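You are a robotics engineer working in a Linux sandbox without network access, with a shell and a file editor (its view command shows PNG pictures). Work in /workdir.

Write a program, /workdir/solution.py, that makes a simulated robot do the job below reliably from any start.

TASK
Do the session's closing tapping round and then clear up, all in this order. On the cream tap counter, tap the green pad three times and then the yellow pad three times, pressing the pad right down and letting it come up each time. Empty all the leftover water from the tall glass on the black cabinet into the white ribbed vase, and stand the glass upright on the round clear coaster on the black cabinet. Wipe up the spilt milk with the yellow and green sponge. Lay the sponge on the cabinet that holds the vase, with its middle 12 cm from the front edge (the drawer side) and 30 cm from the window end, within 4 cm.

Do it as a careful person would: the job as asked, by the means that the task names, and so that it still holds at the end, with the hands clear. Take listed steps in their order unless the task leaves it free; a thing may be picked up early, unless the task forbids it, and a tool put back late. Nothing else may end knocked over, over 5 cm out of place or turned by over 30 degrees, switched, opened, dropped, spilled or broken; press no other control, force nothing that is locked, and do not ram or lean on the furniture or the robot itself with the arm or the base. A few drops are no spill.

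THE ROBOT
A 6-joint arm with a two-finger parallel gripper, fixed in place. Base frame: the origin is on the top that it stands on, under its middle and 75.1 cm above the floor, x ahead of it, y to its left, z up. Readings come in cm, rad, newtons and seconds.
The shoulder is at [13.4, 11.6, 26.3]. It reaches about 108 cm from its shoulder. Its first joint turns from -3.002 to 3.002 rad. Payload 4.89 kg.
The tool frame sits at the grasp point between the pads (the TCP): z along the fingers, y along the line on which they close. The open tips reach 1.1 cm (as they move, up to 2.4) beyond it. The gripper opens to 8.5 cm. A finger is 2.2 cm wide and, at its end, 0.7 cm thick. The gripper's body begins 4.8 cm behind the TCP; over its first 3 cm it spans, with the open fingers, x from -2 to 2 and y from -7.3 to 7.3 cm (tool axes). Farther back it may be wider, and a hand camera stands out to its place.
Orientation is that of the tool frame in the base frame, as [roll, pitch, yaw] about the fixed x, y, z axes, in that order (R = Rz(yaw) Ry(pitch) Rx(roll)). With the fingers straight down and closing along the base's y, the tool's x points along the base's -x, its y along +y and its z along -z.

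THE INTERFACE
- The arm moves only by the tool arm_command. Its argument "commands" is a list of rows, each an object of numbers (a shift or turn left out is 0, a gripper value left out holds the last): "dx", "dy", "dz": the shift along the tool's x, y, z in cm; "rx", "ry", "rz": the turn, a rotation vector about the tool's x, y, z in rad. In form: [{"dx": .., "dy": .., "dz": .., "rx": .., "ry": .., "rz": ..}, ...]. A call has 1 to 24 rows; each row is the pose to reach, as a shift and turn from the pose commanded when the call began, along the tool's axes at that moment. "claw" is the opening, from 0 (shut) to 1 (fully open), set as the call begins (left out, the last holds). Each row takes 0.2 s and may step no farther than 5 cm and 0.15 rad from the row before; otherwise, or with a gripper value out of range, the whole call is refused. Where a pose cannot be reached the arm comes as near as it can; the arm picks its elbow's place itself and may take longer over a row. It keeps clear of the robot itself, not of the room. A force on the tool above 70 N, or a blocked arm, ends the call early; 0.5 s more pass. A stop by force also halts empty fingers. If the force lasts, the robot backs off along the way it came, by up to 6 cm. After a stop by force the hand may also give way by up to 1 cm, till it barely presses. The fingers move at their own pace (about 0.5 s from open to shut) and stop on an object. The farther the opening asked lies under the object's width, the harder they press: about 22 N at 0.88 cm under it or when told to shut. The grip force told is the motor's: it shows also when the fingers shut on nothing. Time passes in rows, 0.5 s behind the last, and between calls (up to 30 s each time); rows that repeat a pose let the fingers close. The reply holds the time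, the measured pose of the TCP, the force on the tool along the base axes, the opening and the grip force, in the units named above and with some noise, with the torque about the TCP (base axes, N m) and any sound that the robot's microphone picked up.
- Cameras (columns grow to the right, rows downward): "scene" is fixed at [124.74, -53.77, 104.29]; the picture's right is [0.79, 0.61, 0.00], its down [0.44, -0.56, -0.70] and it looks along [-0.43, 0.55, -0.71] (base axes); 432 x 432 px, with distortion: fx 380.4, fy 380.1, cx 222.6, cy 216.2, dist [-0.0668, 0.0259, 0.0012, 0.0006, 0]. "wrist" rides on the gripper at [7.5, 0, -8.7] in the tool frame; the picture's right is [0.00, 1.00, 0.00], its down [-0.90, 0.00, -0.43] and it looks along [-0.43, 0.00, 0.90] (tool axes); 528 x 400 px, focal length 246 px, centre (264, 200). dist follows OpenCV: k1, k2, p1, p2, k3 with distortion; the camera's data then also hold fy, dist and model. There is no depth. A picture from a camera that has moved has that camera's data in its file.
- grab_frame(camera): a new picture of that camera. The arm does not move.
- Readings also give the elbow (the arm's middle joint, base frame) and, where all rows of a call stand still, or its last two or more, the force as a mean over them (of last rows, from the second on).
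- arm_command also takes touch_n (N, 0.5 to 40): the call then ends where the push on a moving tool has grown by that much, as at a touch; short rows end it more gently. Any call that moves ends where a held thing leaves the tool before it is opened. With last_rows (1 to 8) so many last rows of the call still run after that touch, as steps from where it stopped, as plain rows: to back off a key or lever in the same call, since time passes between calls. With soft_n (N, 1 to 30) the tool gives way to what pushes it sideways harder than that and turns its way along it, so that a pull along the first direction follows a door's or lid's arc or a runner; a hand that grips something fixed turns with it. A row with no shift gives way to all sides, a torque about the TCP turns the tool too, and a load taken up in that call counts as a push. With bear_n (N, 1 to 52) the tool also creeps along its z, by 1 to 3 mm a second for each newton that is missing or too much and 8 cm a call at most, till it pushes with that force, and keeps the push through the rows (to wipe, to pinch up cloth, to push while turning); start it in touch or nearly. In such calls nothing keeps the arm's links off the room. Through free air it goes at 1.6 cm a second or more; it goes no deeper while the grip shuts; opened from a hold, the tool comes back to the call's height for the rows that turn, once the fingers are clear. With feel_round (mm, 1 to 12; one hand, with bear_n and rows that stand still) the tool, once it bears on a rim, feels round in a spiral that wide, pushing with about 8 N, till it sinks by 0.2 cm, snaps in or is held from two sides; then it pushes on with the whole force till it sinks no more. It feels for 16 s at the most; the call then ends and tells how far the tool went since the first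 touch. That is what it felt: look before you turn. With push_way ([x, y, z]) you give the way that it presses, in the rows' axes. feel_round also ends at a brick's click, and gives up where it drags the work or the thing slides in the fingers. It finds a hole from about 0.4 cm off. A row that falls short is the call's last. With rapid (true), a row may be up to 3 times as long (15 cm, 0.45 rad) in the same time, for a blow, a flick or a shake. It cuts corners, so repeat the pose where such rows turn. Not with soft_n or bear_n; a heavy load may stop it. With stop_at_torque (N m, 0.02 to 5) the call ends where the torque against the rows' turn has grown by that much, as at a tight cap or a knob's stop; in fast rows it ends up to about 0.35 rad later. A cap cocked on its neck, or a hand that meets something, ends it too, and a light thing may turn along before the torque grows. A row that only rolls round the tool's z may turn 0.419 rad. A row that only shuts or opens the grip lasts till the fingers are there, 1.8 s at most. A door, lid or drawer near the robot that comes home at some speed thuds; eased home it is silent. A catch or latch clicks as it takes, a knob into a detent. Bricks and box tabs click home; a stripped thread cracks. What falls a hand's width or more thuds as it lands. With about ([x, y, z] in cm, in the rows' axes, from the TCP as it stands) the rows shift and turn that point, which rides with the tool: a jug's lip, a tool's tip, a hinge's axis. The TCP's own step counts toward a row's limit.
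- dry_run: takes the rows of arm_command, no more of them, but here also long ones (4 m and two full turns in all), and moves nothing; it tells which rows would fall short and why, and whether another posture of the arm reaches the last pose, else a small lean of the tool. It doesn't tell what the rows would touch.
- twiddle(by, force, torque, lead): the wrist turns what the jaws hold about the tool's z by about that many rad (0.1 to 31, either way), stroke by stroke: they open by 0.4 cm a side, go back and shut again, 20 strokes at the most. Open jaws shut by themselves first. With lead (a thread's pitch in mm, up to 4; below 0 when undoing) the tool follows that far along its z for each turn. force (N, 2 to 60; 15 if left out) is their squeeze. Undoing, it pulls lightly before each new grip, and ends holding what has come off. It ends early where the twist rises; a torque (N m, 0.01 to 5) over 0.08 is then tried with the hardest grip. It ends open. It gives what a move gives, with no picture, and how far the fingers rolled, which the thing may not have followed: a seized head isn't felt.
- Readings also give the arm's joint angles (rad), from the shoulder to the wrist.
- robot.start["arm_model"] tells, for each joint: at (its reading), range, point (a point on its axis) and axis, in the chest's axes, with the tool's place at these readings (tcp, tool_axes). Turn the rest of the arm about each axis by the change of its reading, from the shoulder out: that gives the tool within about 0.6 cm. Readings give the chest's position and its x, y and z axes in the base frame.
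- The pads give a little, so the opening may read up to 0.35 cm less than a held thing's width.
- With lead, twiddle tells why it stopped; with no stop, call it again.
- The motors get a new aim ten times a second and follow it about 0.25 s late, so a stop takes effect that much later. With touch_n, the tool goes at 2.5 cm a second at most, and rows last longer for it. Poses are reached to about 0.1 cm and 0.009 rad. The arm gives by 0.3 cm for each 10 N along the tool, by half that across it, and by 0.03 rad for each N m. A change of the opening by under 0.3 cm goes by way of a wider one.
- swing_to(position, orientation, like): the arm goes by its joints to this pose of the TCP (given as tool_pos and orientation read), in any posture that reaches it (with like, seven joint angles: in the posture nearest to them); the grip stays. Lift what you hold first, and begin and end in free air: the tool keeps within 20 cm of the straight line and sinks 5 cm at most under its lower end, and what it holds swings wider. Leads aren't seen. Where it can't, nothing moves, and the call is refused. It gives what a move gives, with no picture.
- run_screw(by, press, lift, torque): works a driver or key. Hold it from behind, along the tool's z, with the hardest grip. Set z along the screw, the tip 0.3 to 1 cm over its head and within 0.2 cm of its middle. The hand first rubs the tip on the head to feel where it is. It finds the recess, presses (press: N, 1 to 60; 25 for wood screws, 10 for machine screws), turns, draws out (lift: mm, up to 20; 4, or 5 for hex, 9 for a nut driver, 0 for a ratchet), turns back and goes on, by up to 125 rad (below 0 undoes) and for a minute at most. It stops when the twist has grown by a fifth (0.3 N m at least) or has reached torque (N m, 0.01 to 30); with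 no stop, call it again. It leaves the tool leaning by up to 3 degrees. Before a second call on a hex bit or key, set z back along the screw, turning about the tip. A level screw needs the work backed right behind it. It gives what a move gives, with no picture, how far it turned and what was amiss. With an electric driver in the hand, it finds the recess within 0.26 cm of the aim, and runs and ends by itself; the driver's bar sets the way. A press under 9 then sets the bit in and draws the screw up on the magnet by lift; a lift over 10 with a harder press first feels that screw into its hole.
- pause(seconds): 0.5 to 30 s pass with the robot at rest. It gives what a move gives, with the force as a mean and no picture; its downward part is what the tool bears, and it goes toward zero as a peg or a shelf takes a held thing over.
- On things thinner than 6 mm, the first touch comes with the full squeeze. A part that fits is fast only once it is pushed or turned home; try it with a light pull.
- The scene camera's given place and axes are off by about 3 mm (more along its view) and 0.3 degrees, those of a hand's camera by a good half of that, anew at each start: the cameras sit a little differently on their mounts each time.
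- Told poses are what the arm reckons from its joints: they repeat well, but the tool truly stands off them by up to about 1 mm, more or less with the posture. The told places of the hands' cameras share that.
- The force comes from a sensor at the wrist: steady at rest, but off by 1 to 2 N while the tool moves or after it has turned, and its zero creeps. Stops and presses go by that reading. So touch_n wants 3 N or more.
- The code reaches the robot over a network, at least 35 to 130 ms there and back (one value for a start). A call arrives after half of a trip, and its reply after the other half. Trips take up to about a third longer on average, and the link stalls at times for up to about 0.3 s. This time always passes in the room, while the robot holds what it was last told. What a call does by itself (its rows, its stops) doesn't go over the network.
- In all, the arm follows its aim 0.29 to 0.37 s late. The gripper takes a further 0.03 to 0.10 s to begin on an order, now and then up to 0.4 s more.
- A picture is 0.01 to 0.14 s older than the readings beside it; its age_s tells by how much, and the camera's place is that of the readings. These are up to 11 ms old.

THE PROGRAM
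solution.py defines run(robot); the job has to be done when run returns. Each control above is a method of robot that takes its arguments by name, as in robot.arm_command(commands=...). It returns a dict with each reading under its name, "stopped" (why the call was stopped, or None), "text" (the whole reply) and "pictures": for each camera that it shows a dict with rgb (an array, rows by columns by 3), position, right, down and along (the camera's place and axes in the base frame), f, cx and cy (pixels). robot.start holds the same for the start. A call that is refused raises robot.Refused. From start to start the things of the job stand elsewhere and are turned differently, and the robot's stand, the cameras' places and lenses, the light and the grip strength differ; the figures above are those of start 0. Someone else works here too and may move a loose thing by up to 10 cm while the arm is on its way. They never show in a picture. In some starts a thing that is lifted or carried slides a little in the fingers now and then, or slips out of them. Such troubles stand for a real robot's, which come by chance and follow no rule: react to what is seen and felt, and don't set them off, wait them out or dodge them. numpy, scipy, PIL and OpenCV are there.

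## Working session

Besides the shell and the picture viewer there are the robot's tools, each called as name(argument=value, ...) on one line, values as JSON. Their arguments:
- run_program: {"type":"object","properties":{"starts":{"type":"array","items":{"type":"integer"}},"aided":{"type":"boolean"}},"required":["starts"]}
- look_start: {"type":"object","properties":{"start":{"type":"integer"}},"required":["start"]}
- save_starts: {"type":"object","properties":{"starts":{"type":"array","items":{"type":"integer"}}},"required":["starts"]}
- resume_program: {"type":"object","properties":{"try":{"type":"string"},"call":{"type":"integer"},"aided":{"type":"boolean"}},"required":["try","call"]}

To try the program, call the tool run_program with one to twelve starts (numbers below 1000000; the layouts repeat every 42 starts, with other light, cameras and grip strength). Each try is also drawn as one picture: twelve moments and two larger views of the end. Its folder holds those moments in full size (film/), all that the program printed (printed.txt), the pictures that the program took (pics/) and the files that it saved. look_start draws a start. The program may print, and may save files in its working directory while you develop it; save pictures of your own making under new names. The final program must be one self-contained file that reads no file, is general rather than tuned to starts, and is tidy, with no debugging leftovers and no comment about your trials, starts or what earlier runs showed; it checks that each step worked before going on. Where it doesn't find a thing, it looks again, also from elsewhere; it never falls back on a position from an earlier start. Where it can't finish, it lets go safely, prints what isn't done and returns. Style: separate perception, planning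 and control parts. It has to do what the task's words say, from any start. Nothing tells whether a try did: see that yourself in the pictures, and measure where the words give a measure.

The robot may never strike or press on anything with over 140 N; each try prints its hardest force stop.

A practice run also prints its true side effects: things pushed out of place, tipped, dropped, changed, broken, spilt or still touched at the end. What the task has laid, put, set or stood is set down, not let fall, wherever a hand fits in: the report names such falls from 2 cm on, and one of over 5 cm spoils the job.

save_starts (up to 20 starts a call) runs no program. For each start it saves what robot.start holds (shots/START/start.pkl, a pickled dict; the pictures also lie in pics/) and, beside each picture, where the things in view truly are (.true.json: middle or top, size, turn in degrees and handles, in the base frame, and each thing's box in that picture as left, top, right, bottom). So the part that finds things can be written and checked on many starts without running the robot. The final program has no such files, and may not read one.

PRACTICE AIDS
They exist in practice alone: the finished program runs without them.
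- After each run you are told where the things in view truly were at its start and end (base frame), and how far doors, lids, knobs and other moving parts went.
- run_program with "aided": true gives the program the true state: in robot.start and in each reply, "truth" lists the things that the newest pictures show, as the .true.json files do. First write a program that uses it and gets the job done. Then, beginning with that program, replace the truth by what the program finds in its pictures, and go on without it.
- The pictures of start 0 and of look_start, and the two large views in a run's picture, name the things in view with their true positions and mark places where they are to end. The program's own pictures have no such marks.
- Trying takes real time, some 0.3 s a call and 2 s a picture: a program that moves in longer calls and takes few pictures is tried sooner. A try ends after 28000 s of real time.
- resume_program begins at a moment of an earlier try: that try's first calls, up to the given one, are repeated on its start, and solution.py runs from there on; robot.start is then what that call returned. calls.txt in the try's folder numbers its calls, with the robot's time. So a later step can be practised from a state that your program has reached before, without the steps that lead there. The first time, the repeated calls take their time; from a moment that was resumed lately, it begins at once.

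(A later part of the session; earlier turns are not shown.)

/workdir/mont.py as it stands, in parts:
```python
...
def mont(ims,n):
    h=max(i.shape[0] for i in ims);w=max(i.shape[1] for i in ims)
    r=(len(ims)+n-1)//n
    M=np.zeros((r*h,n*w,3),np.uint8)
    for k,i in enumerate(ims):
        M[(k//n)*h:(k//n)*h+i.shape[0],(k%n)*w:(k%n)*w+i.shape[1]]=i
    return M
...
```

View /workdir/tmp/a.png

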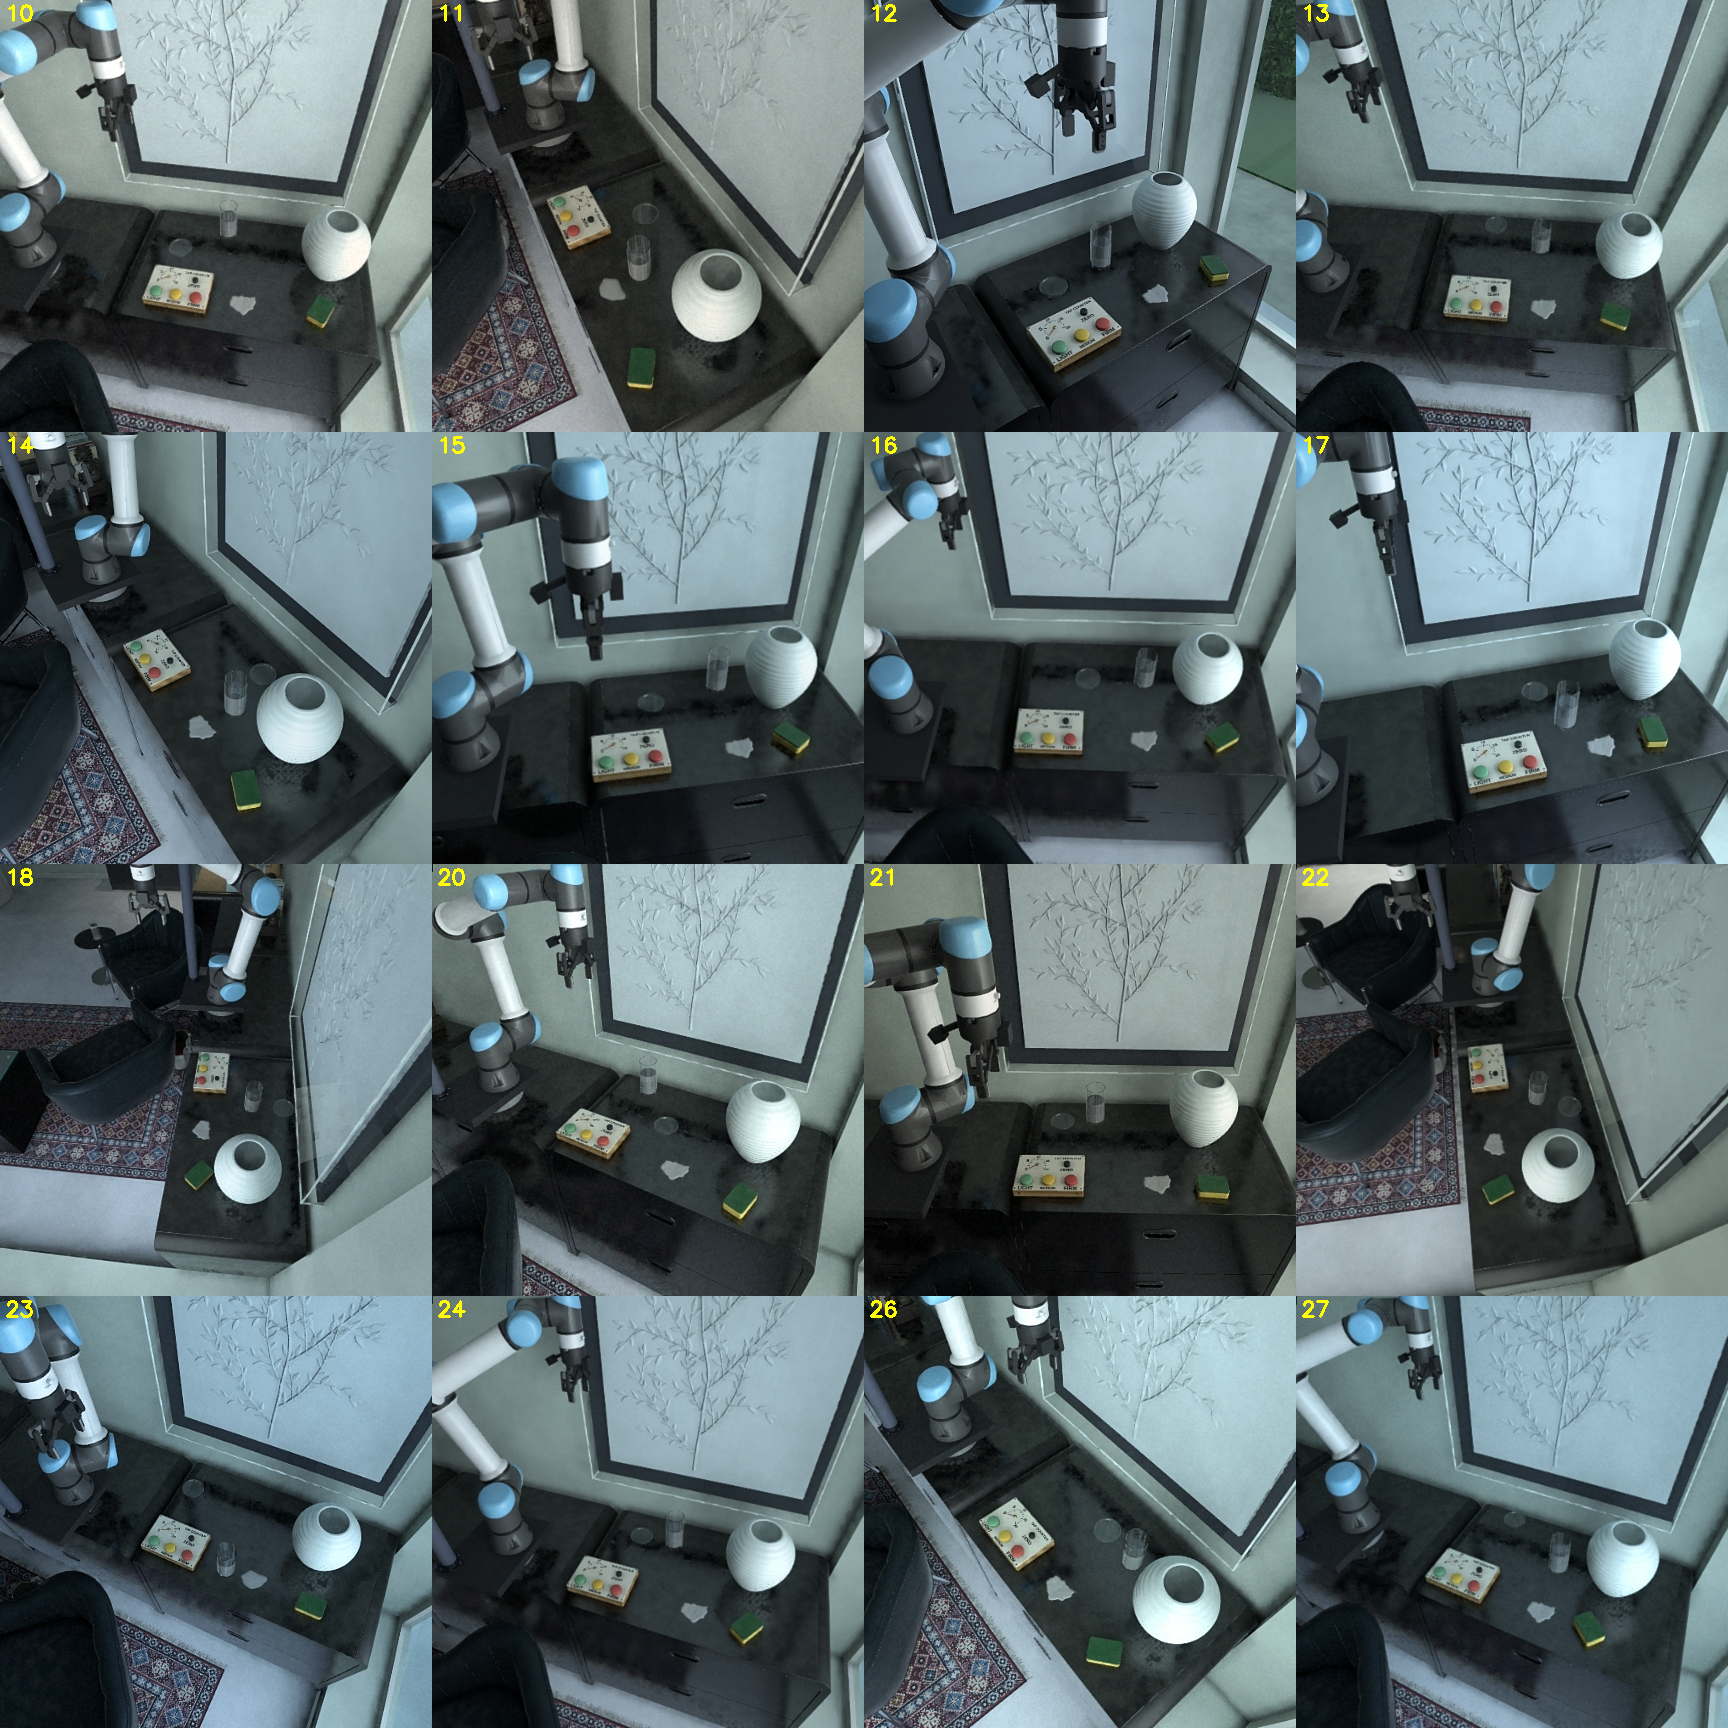

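View /workdir/tmp/b.png

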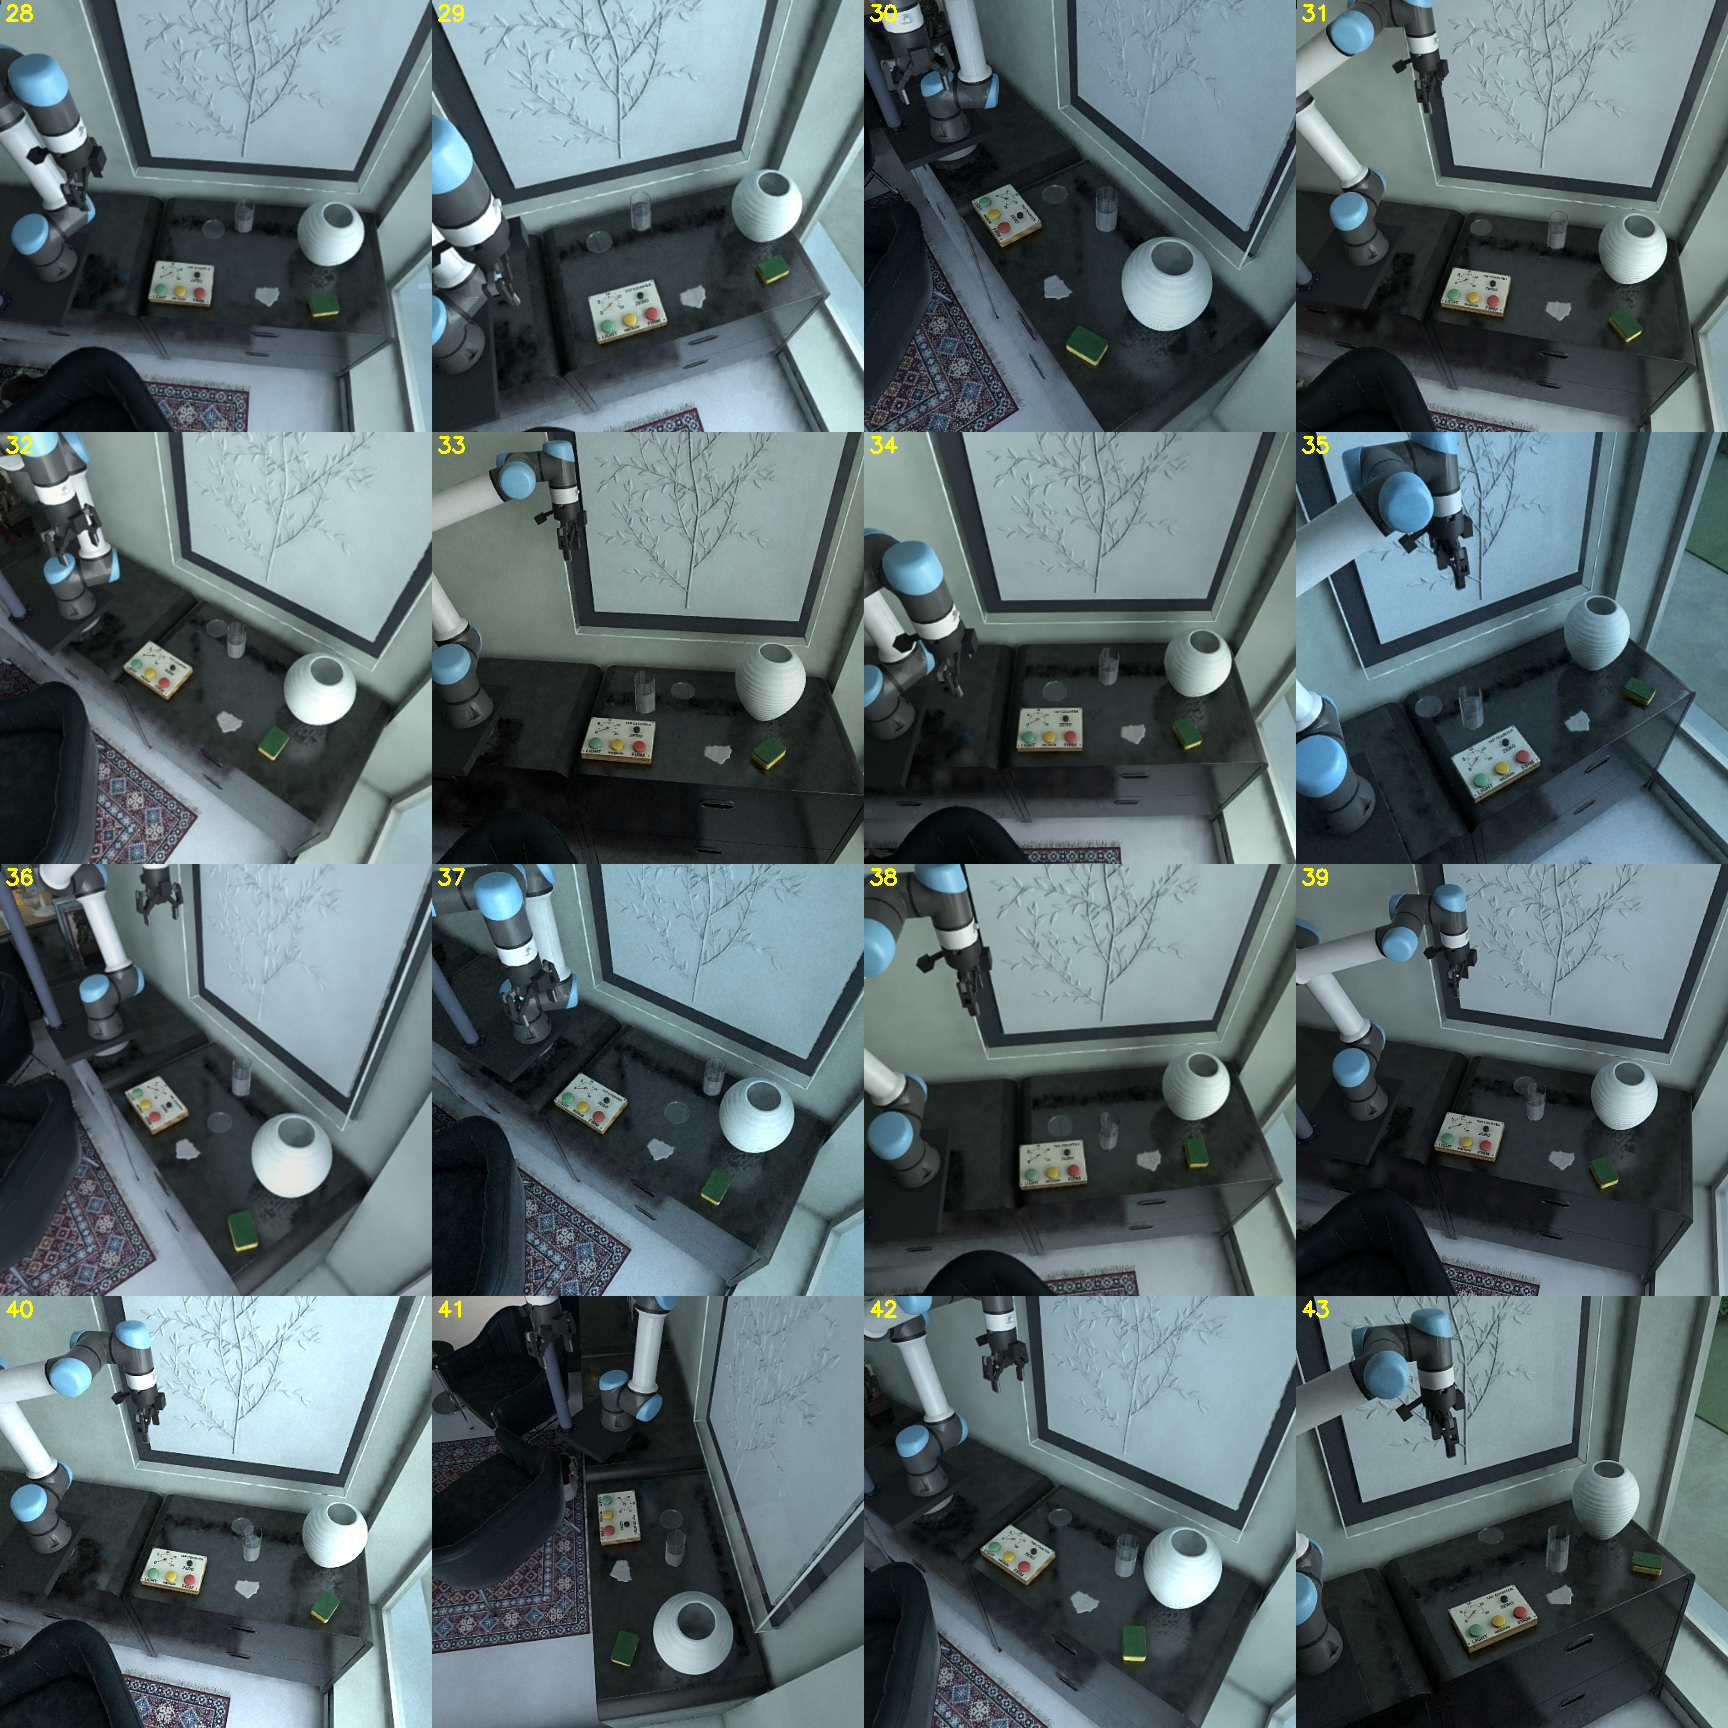

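```bash
cd /workdir; python3 -c "
import cv2,mont
ims=[cv2.resize(cv2.imread(f'runs/{d}/pics/000_{c}.png'),None,fx=1.6,fy=1.6,interpolation=cv2.INTER_CUBIC) for d in ('002_start1','005_start19') for c in ('scene','wrist')]
cv2.imwrite('tmp/a.png',mont.mont(ims,2))
"
```

```text
(no output)
```

View /workdir/tmp/a.png

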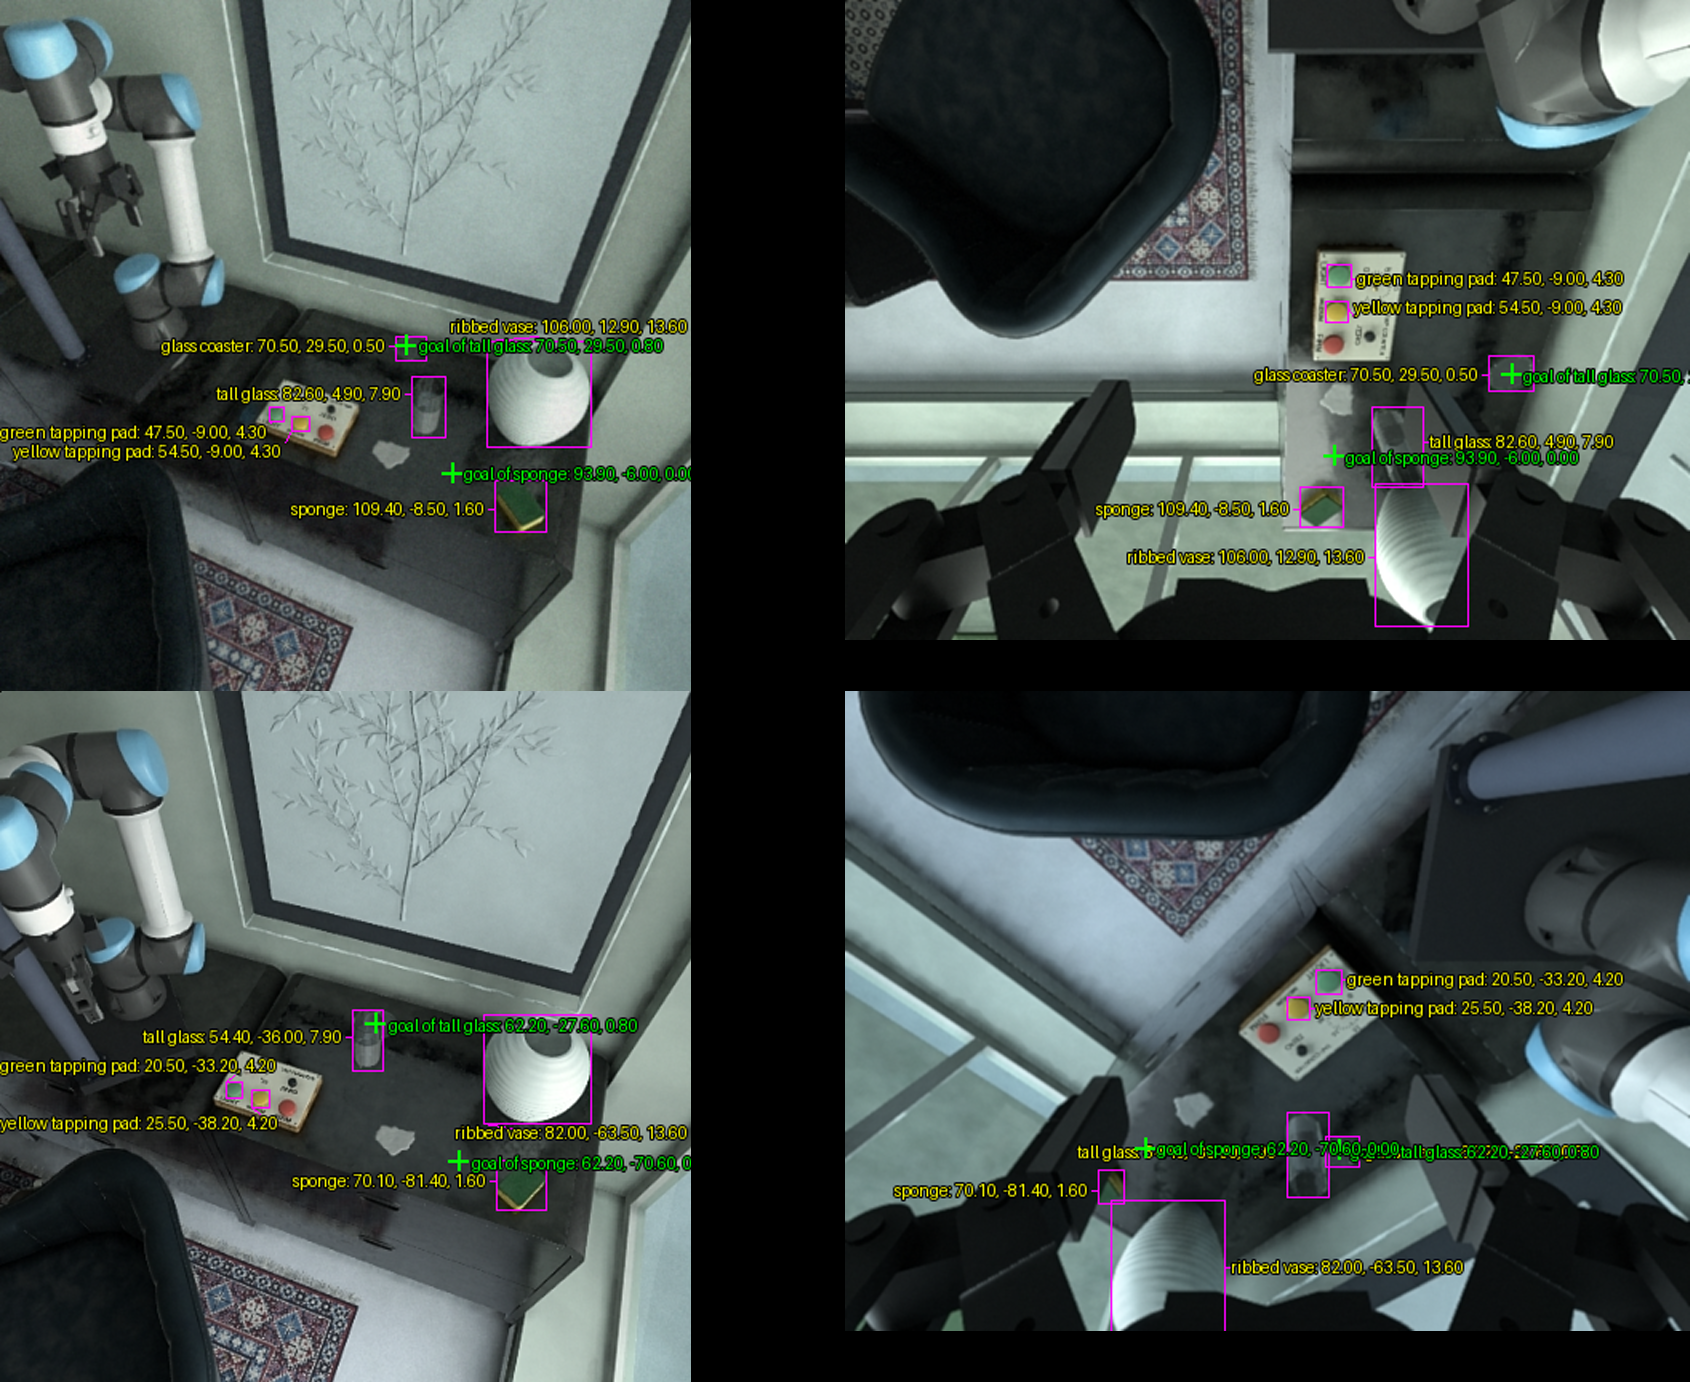

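```bash
cd /workdir; cat > truth.py <<'E'
import pickle,json,numpy as np
def load(i):
    T={}
    for j in (i,i%42,i%42+42):
        try:
            for c in ('wrist','scene'):
                for t in json.load(open(f'/workdir/shots/{j}/pics/000_{c}.true.json'))['things']: T.setdefault(t['name'],t)
        except FileNotFoundError: pass
    return T
def start(i): return pickle.load(open(f'/workdir/shots/{i}/start.pkl','rb'))
if __name__=='__main__':
  for i in range(42):
    T=load(i)
    if 'right cabinet top' not in T: print(i,'no cab');continue
    c=T['right cabinet top'];a=np.radians(c['yaw']);R=np.array([[np.cos(a),-np.sin(a)],[np.sin(a),np.cos(a)]])
    f=lambda p:np.round((np.array(p[:2])-c['top'][:2])@R,1).tolist()
    k=np.array(T['sponge']['corners'])[:,:2];e=[k[1]-k[0],k[2]-k[1]];L=[np.linalg.norm(x) for x in e];d=e[int(np.argmax(L))]
    yaw=(np.degrees(np.arctan2(d[1],d[0])-a)+90)%180-90
    print(i,'base',f([6,0]),'G',f(T['green tapping pad']['centre']),'gl',f(T['tall glass']['centre']),'co',f(T['glass coaster']['centre']),'v',f(T['ribbed vase']['centre']),'sp',f(T['sponge']['centre']),np.round(L,1),round(yaw),'| r_v %.1f r_sp %.1f'%tuple(np.hypot(T[n]['centre'][0]-6,T[n]['centre'][1]) for n in ('ribbed vase','sponge')))
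E
python3 truth.py
python3 -c "
import truth,cv2,mont
ims=[]
for i,(x,y) in ((15,(160,140)),(5,(150,110)),(12,(220,90)),(21,(110,160))):
    im=truth.start(i)['pictures']['scene']['rgb'][...,::-1]
    ims.append(cv2.resize(im[max(0,y-110):y+90,max(0,x-80):x+70],None,fx=3,fy=3,interpolation=cv2.INTER_CUBIC))
cv2.imwrite('tmp/a.png',mont.mont(ims,4))
"
```

```text
0 base [-76.9, -13.0] G [-37.0, -17.0] gl [3.5, 3.8] co [-30.2, 10.7] v [21.5, 4.9] sp [20.1, -17.0] [6.  8.9] -57 | r_v 100.0 r_sp 97.1
1 base [-71.9, -8.0] G [-30.4, -17.0] gl [4.7, -3.1] co [-7.4, 21.5] v [28.1, 4.9] sp [31.5, -16.5] [5.9 8.9] -42 | r_v 100.8 r_sp 103.7
2 base [-76.9, -13.0] G [-37.1, -17.0] gl [1.0, 7.6] co [-31.8, 16.5] v [21.3, 4.9] sp [18.1, -12.1] [9.  5.9] 12 | r_v 99.8 r_sp 95.0
3 base [-71.9, -8.0] G [-29.8, -17.0] gl [9.7, 13.3] co [-4.3, 18.5] v [28.7, 4.9] sp [28.7, -16.1] [5.9 9. ] -45 | r_v 101.4 r_sp 100.9
4 base [-76.9, -13.0] G [-39.3, -17.0] gl [-13.4, -4.2] co [-32.8, 8.0] v [19.2, 4.9] sp [20.2, -14.4] [8.9 5.9] 43 | r_v 97.8 r_sp 97.1
5 base [-76.9, -13.0] G [-38.5, -17.0] gl [1.2, 5.2] co [-12.7, -0.4] v [19.9, 4.9] sp [24.8, -15.1] [6.  8.9] -25 | r_v 98.4 r_sp 101.7
6 base [-71.9, -8.0] G [-41.5, -17.0] gl [-19.4, 17.8] co [-35.1, 6.3] v [17.2, 4.9] sp [15.6, -15.2] [9. 6.] 44 | r_v 90.0 r_sp 87.8
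7 base [-76.9, -13.0] G [-37.3, -17.0] gl [-21.3, 16.2] co [-37.5, 12.0] v [21.2, 4.9] sp [20.9, -12.3] [9.  6.1] 22 | r_v 99.7 r_sp 97.8
8 base [-76.9, -8.0] G [-40.4, -17.0] gl [-19.5, 16.1] co [-31.9, 20.8] v [18.0, 4.1] sp [20.6, -15.0] [9. 6.] 0 | r_v 95.7 r_sp 97.8
9 base [-76.9, -13.0] G [-30.5, -17.0] gl [-3.6, 10.4] co [-31.6, 17.1] v [28.0, 4.9] sp [24.4, -16.4] [8.9 6. ] 21 | r_v 106.4 r_sp 101.4
10 base [-76.9, -13.0] G [-30.3, -17.0] gl [-11.0, 17.6] co [-28.4, 6.4] v [28.2, 4.9] sp [25.9, -13.1] [8.9 6. ] 65 | r_v 106.6 r_sp 102.8
11 base [-76.9, -8.0] G [-37.8, -17.0] gl [-1.4, -3.9] co [-22.1, 8.3] v [22.2, 6.6] sp [25.4, -16.5] [6.1 8.9] -33 | r_v 100.2 r_sp 102.7
12 base [-71.9, -8.0] G [-37.9, -17.0] gl [-6.2, 8.1] co [-25.4, 7.5] v [19.2, 5.4] sp [23.3, -16.7] [9. 6.] 66 | r_v 92.1 r_sp 95.6
13 base [-76.9, -13.0] G [-30.8, -17.0] gl [-2.7, 11.4] co [-21.9, 21.7] v [27.7, 4.9] sp [24.3, -15.7] [5.9 8.9] -20 | r_v 106.1 r_sp 101.2
14 no cab
15 base [-76.9, -13.0] G [-41.0, -17.0] gl [0.0, 14.9] co [-24.3, 9.9] v [17.5, 4.9] sp [15.8, -13.8] [6.  8.9] -58 | r_v 96.1 r_sp 92.7
16 base [-76.9, -13.0] G [-38.9, -17.0] gl [0.2, 9.3] co [-20.0, 10.0] v [19.6, 4.9] sp [25.3, -13.2] [9.  6.1] 31 | r_v 98.1 r_sp 102.2
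17 base [-81.9, -13.0] G [-38.1, -17.0] gl [-8.4, -2.6] co [-13.8, 13.6] v [20.4, 4.9] sp [16.4, -14.1] [9. 6.] 78 | r_v 103.9 r_sp 98.3
18 base [-76.9, -13.0] G [-37.4, -17.0] gl [-13.3, 6.5] co [-13.9, 20.4] v [21.1, 4.9] sp [19.6, -12.8] [6. 9.] -39 | r_v 99.6 r_sp 96.5
19 base [-73.7, -3.8] G [-40.0, -17.0] gl [-14.0, 4.9] co [-14.4, 16.4] v [25.0, 5.0] sp [29.2, -16.1] [9. 6.] 63 | r_v 99.0 r_sp 103.6
20 base [-76.9, -13.0] G [-39.8, -17.0] gl [-27.2, 18.8] co [-11.7, 3.3] v [21.1, 4.2] sp [22.3, -17.0] [8.9 6. ] 74 | r_v 99.5 r_sp 99.3
21 base [-76.9, -13.0] G [-42.2, -17.0] gl [-20.9, 16.3] co [-33.4, 14.9] v [15.8, 6.5] sp [16.4, -16.4] [5.9 8.9] -4 | r_v 94.7 r_sp 93.4
22 base [-76.9, -8.0] G [-42.1, -17.0] gl [-17.3, 5.0] co [-12.0, 17.3] v [16.5, 4.9] sp [16.9, -14.6] [5.9 8.9] -70 | r_v 94.3 r_sp 94.0
23 base [-76.9, -13.0] G [-39.7, -17.0] gl [-11.2, -14.6] co [-38.8, 12.6] v [17.3, 4.3] sp [21.3, -15.0] [9. 6.] 0 | r_v 95.8 r_sp 98.2
24 base [-71.9, -13.0] G [-42.1, -17.0] gl [-15.9, 13.7] co [-29.8, 13.5] v [16.5, 4.9] sp [17.6, -15.1] [8.9 6. ] 55 | r_v 90.2 r_sp 89.5
25 base [-73.7, -3.8] G [-39.0, -17.0] gl [0.4, 1.1] co [-37.1, 17.7] v [19.4, 4.9] sp [17.1, -16.1] [6.1 8.9] -17 | r_v 93.5 r_sp 91.6
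26 base [-71.9, -8.0] G [-31.2, -17.0] gl [7.3, 9.6] co [-6.4, 11.2] v [27.3, 4.9] sp [23.2, -15.7] [8.9 6.1] 40 | r_v 100.0 r_sp 95.4
27 base [-76.9, -13.0] G [-38.0, -17.0] gl [-1.7, 5.6] co [-27.3, 22.1] v [18.9, 6.0] sp [16.1, -14.2] [5.9 8.9] -42 | r_v 97.7 r_sp 93.0
28 base [-76.9, -13.0] G [-38.7, -17.0] gl [-10.8, 14.3] co [-22.9, 12.1] v [19.7, 4.9] sp [19.7, -16.6] [8.9 6. ] 12 | r_v 98.2 r_sp 96.7
29 base [-71.9, -13.0] G [-29.7, -17.0] gl [-9.1, 18.4] co [-25.7, 15.5] v [30.4, 3.6] sp [28.6, -13.0] [9. 6.] 8 | r_v 103.6 r_sp 100.5
30 base [-76.9, -13.0] G [-40.6, -17.0] gl [-11.0, 12.0] co [-33.3, 6.0] v [23.3, 5.1] sp [20.1, -17.0] [9.  5.9] 24 | r_v 101.8 r_sp 97.1
31 base [-71.9, -8.0] G [-36.8, -17.0] gl [-4.5, 14.9] co [-36.5, 18.3] v [21.7, 4.9] sp [22.1, -16.6] [6. 9.] -50 | r_v 94.5 r_sp 94.4
32 base [-76.9, -13.0] G [-41.3, -17.0] gl [-15.3, 11.4] co [-28.6, 17.0] v [20.4, 6.8] sp [16.6, -11.7] [9. 6.] 87 | r_v 99.3 r_sp 93.5
33 base [-81.9, -13.0] G [-39.4, -17.0] gl [-25.8, 2.9] co [-12.7, 13.6] v [15.7, 5.2] sp [15.5, -13.6] [9. 6.] 45 | r_v 99.3 r_sp 97.4
34 base [-81.9, -13.0] G [-36.4, -17.0] gl [-8.3, 8.5] co [-28.6, 3.4] v [22.0, 4.9] sp [18.0, -15.1] [6.  8.9] -71 | r_v 105.4 r_sp 99.9
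35 base [-71.9, -8.0] G [-38.2, -17.0] gl [-29.7, 3.8] co [-39.5, 17.5] v [20.3, 4.9] sp [24.9, -15.9] [6. 9.] -69 | r_v 93.1 r_sp 97.1
36 base [-66.9, -13.0] G [-30.4, -17.0] gl [-10.7, 17.4] co [-3.1, 1.9] v [28.1, 4.9] sp [33.1, -15.6] [6.  8.9] -22 | r_v 96.7 r_sp 100.0
37 base [-66.9, -3.0] G [-37.8, -17.0] gl [2.6, 16.5] co [-3.0, 1.2] v [22.0, 5.8] sp [21.8, -15.5] [6. 9.] -89 | r_v 89.3 r_sp 89.6
38 base [-76.9, -13.0] G [-41.0, -17.0] gl [-14.1, -6.0] co [-30.4, 2.4] v [17.5, 4.9] sp [16.2, -13.7] [9. 6.] 86 | r_v 96.1 r_sp 93.1
39 base [-71.9, -13.0] G [-41.0, -17.0] gl [-13.3, 2.2] co [-19.8, 15.1] v [16.8, 6.7] sp [14.5, -16.8] [6.1 9. ] -57 | r_v 90.9 r_sp 86.5
40 no cab
41 base [-68.7, -8.8] G [-29.7, -17.1] gl [-2.3, 5.6] co [-19.6, 7.3] v [28.7, 4.8] sp [26.9, -15.3] [6. 9.] -25 | r_v 98.3 r_sp 95.8
```

View /workdir/tmp/a.png

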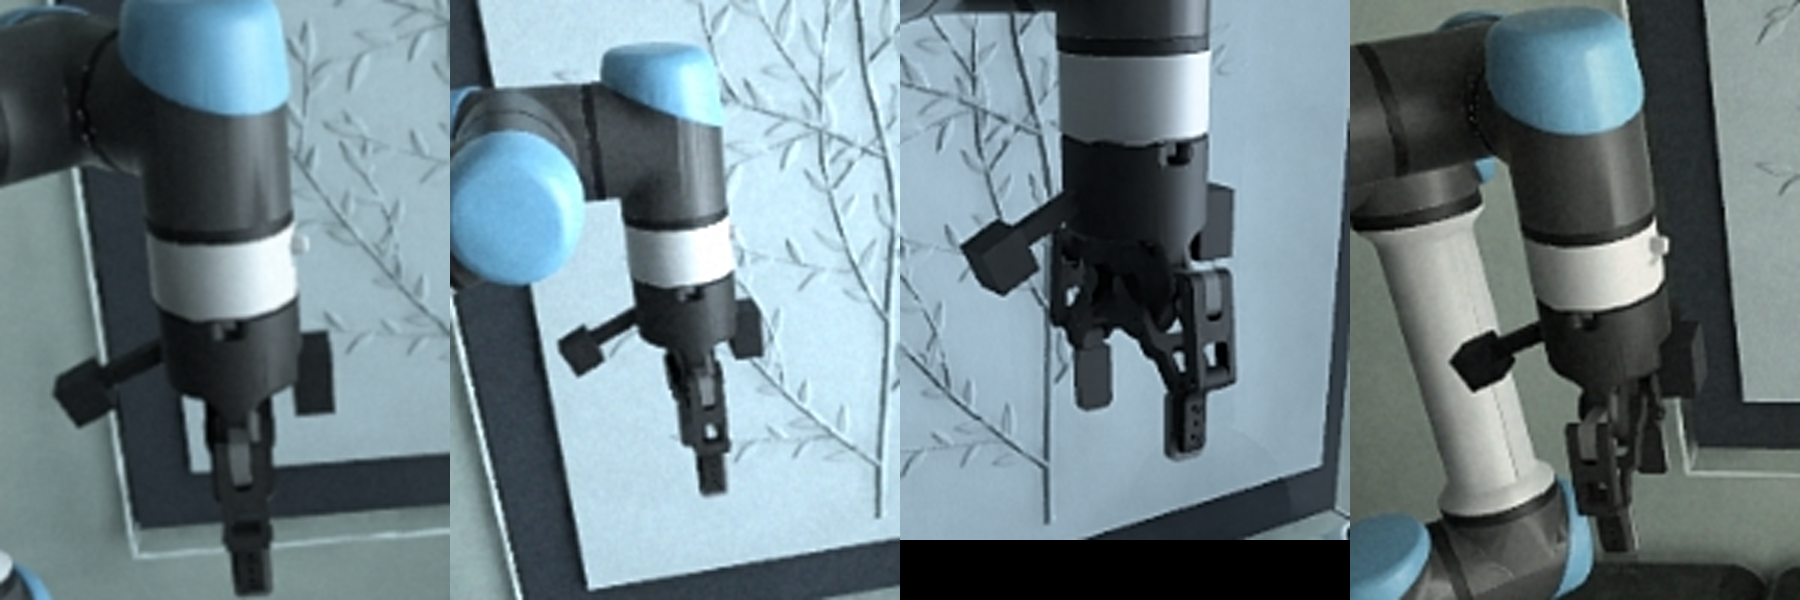

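```bash
cd /workdir; mkdir -p exp; cat > exp/base.py <<'E'
import numpy as np, cv2, pickle, time
from scipy.spatial.transform import Rotation as Rot
Z=np.array([0,0,1.0])
def unit(v): v=np.asarray(v,float); return v/np.linalg.norm(v)
def rotv(v): return Rot.from_rotvec(v).as_matrix()
def logr(R): return Rot.from_matrix(R).as_rotvec()
def tool_axes(az,pitch,roll=0.0):
    z=np.array([np.cos(az)*np.cos(pitch),np.sin(az)*np.cos(pitch),-np.sin(pitch)])
    y=np.array([-np.sin(az),np.cos(az),0])
    return np.column_stack([np.cross(y,z),y,z])@rotv([0,0,roll])
LO=np.array([-2.967,-1.658,0.035,-1.152,-2.967,-3.054]);HI=np.array([2.967,1.955,2.862,4.765,2.967,3.054])
B=np.array([6,0,26.3]);L1,L2,D4,D5,D6=42.5,39.2,13.3,10.0,24.2
def ik(p,R):
    z=R[:,2];W=p-D6*z-B;r=np.hypot(W[0],W[1])
    q1=np.arctan2(W[1],W[0])-np.arcsin(min(1,D4/r));er=np.array([np.cos(q1),np.sin(q1),0]);et=np.cross(Z,er)
    q5=np.arccos(np.clip(z@et,-1,1));ph=np.arctan2(-z[2],z@er);d=np.sin(ph)*er+np.cos(ph)*Z
    V=W-D5*d;a,h=V@er,V[2];c=(a*a+h*h-L1*L1-L2*L2)/(2*L1*L2)
    if abs(c)>1: return None
    q3=np.arccos(c);q2=np.arctan2(a,h)-np.arctan2(L2*np.sin(q3),L1+L2*c)
    x=R[:,0];q6=np.arctan2(x@np.cross(z,-d),-x@d)
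    return np.array([q1,q2,q3,q2+q3+np.pi/2-ph,q5,q6])
class Arm:
    def __init__(s,robot):
        s.r=robot;s.take(robot.start)
    def take(s,rep):
        s.last=rep;s.p=np.array(rep['tool_pos'],float);s.R=Rot.from_euler('xyz',rep['orientation']).as_matrix();return rep
    def rows(s,poses):
        out=[]
        for p,R in poses:
            d=s.R.T@(p-s.p);w=logr(s.R.T@R)
            out.append(dict(zip(('dx','dy','dz','rx','ry','rz'),map(float,np.r_[d,w]))))
        return out
    def follow(s,poses,**kw):
        for i in range(0,len(poses),24):
            rep=s.take(s.r.arm_command(commands=s.rows(poses[i:i+24]),**kw))
            if rep['stopped']: break
        return rep
    def line(s,p,R=None,step=4.0,turn=0.12):
        R=s.R if R is None else R;p=np.asarray(p,float);w=logr(s.R.T@R)
        n=int(max(1,np.ceil(np.linalg.norm(p-s.p)/step),np.ceil(np.linalg.norm(w)/turn)))
        return [(s.p+(p-s.p)*k/n,s.R@rotv(w*k/n)) for k in range(1,n+1)]
    def go(s,p,R=None,step=4.0,turn=0.12,**kw): return s.follow(s.line(p,R,step,turn),**kw)
    def claw(s,c,n=3): return s.take(s.r.arm_command(commands=[{}]*n,claw=c))
    def grab(s,cam): return s.r.grab_frame(camera=cam)['pictures'][cam]
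    def show(s,tag=''):
        r=s.last;print(tag,'t',r['clock'],r['tool_pos'],'F',r['force'],'T',r['wrist_torque'],'gap',r['finger_gap'],r['grip_force'],'stop',r['stopped'])
def things(rep): return {t['name']:t for t in rep.get('truth',[])} if isinstance(rep.get('truth'),list) else rep.get('truth')
CAMP=np.array([7.5,0,-8.7]);CAMA=np.arctan2(0.431,0.902)
def look_pose(eye,target,az=None):
    d=np.asarray(target,float)-eye
    if az is None: az=np.arctan2(d[1],d[0])
    pitch=np.arctan2(-d[2],d[0]*np.cos(az)+d[1]*np.sin(az))
    R=tool_axes(az,pitch+CAMA)
    return eye-R@CAMP,R
E
cat > exp/e1.py <<'E'
def run(robot):
    A=Arm(robot);print(type(robot.start['truth']),str(robot.start['truth'])[:300]);T=things(robot.start)
    print(ik(A.p,A.R),robot.start['joint angles'])
    pics=[]
    for eye,tg,az in (([55,5,55],[65,10,0],0),([80,5,55],[90,10,0],0),([60,-15,45],[65,15,0],None),([40,10,40],[70,15,5],None),([70,10,35],[86,17,8],None),([50,15,30],[53,23,0],0.5)):
        p,R=look_pose(np.array(eye,float),tg,az);print(ik(p,R))
        t=time.time();rep=A.go(p,R);print(time.time()-t,list(rep.keys()),list(rep['pictures']));A.show();print(p,rep['joint angles'])
        t=time.time();pics.append(A.grab('wrist'));print(time.time()-t)
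    print(rep['text'])
    print(robot.dry_run(commands=[{'dx':-100}])['text'])
    pickle.dump(pics,open('pics.pkl','wb'))
    g=np.array(T['green tapping pad']['handles'][0]);R=tool_axes(0,np.pi/2)
    A.go(g+[0,0,15],R,claw=0);pics.append(A.grab('wrist'))
    A.go(g+[0,0,4],R);A.show('above')
    for name in ('green tapping pad','yellow tapping pad'):
        g=np.array(T[name]['handles'][0])
        A.go(g+[0,0,4],R)
        for k in range(16):
            A.go(g+[0,0,2.8-0.1*k],R,step=0.5);rep=A.take(robot.pause(seconds=0.5));A.show(name);print([l for l in rep['text'].split('\n') if 'sound' in l or 'hear' in l],[(t['name'],t['now']) for t in rep.get('truth',[]) if 'now' in t])
            if abs(rep['force'][2])>25:break
        A.go(g+[0,0,4],R);print(A.last['text'])
    A.go(g+[-3,0,14],R);pics.append(A.grab('wrist'))
E
cat exp/base.py exp/e1.py > solution.py
```

```text
(no output)
```

run_program(starts=[0], aided=true)

```text
start 0: the program ran to its end; ended at 83 s after 82 calls; force stops 0; side effects: sponge was laid on the spill, not wiped over it; picture: runs/006_start0/film.png
truly, at the start (base frame, cm): green tapping pad middle [45.9, -4.0, 4.3], slid to -0.0 (shut 0.0, open 0.6); yellow tapping pad middle [52.9, -4.0, 4.3], slid to -0.0 (shut 0.0, open 0.6); tall glass middle [86.4, 16.8, 7.9], turned -34.0 degrees; ribbed vase middle [104.4, 17.9, 13.6], turned 0.0 degrees; glass coaster middle [52.7, 23.7, 0.5], turned 66.0 degrees; sponge middle [103.0, -4.0, 1.6]; right cabinet top top [82.9, 13.0, 0.0], turned 0.0 degrees
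truly, at the end (base frame, cm): green tapping pad middle [45.9, -4.0, 4.3], slid to -0.0 (shut 0.0, open 0.6); yellow tapping pad middle [52.9, -4.0, 4.3], slid to -0.0 (shut 0.0, open 0.6); tall glass middle [86.4, 16.8, 7.9], turned -34.0 degrees; ribbed vase middle [104.4, 17.9, 13.6], turned 0.0 degrees; glass coaster middle [52.7, 23.7, 0.5], turned 66.0 degrees; sponge middle [103.0, -4.0, 1.6]; right cabinet top top [82.9, 13.0, 0.0], turned 0.0 degrees; counter pointer middle [48.2, 2.8, 3.9], turned to 24.9 degrees (shut 0.0, open 243.0); tap counter middle [52.9, 0.0, 1.8], turned 0.0 degrees; red tapping pad middle [59.9, -4.0, 4.3], slid to -0.0 (shut 0.0, open 0.6); zero button middle [58.2, 2.8, 4.2], slid to -0.0 (shut 0.0, open 0.6)
truly, parts that move: green tapping pad slides from 0 (shut) to 6 (open) mm: -0 at the start, -0 to 6 on the way, -0 at the end; yellow tapping pad slides from 0 (shut) to 6 (open) mm: -0 at the start, -0 to 6 on the way, -0 at the end; zero button slides from 0 (shut) to 6 (open) mm: -0 at the start, -0 to -0 on the way, -0 at the end; red tapping pad slides from 0 (shut) to 6 (open) mm: -0 at the start, -0 to -0 on the way, -0 at the end; counter pointer turns from 0 (shut) to 243 (open) degrees: 0 at the start, 0 to 24.9 on the way, 24.9 at the end; right cabinet upper drawer slides from 0 (shut) to 400 (open) mm: 0 at the start, 0 to 0 on the way, 0 at the end
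4.9), ('zero button', -0.0), ('right cabinet upper drawer', 0.0)]
yellow tapping pad t 69.1 [52.96, -3.98, 6.94] F [-0.4, 0.7, 1.9] T [-0.03, -0.08, 0.0] gap 0.0 12.5 stop None
[] [('green tapping pad', -0.0), ('yellow tapping pad', 0.38), ('red tapping pad', -0.0), ('counter pointer', 24.9), ('zero button', -0.0), ('right cabinet upper drawer', 0.0)]
yellow tapping pad t 71.1 [52.89, -3.99, 6.81] F [1.1, 1.2, 2.6] T [0.05, -0.01, -0.02] gap 0.0 12.1 stop None
[] [('green tapping pad', -0.0), ('yellow tapping pad', 0.5), ('red tapping pad', -0.0), ('counter pointer', 24.9), ('zero button', -0.0), ('right cabinet upper drawer', 0.0)]
yellow tapping pad t 73.0 [52.88, -3.99, 6.71] F [0.1, 0.3, 3.9] T [0.04, -0.07, 0.01] gap 0.0 12.1 stop None
[] [('green tapping pad', -0.0), ('yellow tapping pad', 0.6), ('red tapping pad', -0.0), ('counter pointer', 24.9), ('zero button', -0.0), ('right cabinet upper drawer', 0.0)]
yellow tapping pad t 75.0 [52.89, -4.0, 6.71] F [-0.4, -0.2, 6.7] T [0.04, -0.01, 0.0] gap 0.0 12.0 stop None
[] [('green tapping pad', -0.0), ('yellow tapping pad', 0.6), ('red tapping pad', -0.0), ('counter pointer', 24.9), ('zero button', -0.0), ('right cabinet upper drawer', 0.0)]
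yellow tapping pad t 77.0 [52.88, -4.02, 6.69] F [-2.4, 0.7, 12.1] T [-0.01, 0.04, -0.01] gap 0.0 12.3 stop None
[] [('green tapping pad', -0.0), ('yellow tapping pad', 0.6), ('red tapping pad', -0.0), ('counter pointer', 24.9), ('zero button', -0.0), ('right cabinet upper drawer', 0.0)]
yellow tapping pad t 78.9 [52.88, -3.99, 6.68] F [-4.4, 1.8, 20.6] T [0.06, 0.06, -0.01] gap 0.0 12.0 stop None
[] [('green tapping pad', -0.0), ('yellow tapping pad', 0.6), ('red tapping pad', -0.0), ('counter pointer', 24.9), ('zero button', -0.0), ('right cabinet upper drawer', 0.0)]
yellow tapping pad t 80.9 [52.89, -4.01, 6.67] F [-6.6, 2.1, 28.9] T [0.01, 0.07, -0.01] gap 0.0 12.1 stop None
[] [('green tapping pad', -0.0), ('yellow tapping pad', 0.6), ('red tapping pad', -0.0), ('counter pointer', 24.9), ('zero button', -0.0), ('right cabinet upper drawer', 0.0)]
clock: 81.9
tool_pos: [52.91, -4.01, 7.88]
orientation: [3.14, -0.003, 3.136]
force: [-0.1, 0.1, -0.3]
wrist_torque: [-0.03, -0.02, -0.01]
finger_gap: 0.0
grip_force: 17.8
joint angles: [-0.374, 0.37, 0.0, 2.241, 2.608, 1.571, -0.368]
elbow: [20.59, -5.0, 65.91]
joints allow a turn about the tool's z of: [3.316, -2.618]
chest position: [-0.02, 0.01, 26.3]
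chest axes: [[1.0, 0.0, 0.0], [0.0, 1.0, 0.0], [0.0, 0.0, 1.0]]
```

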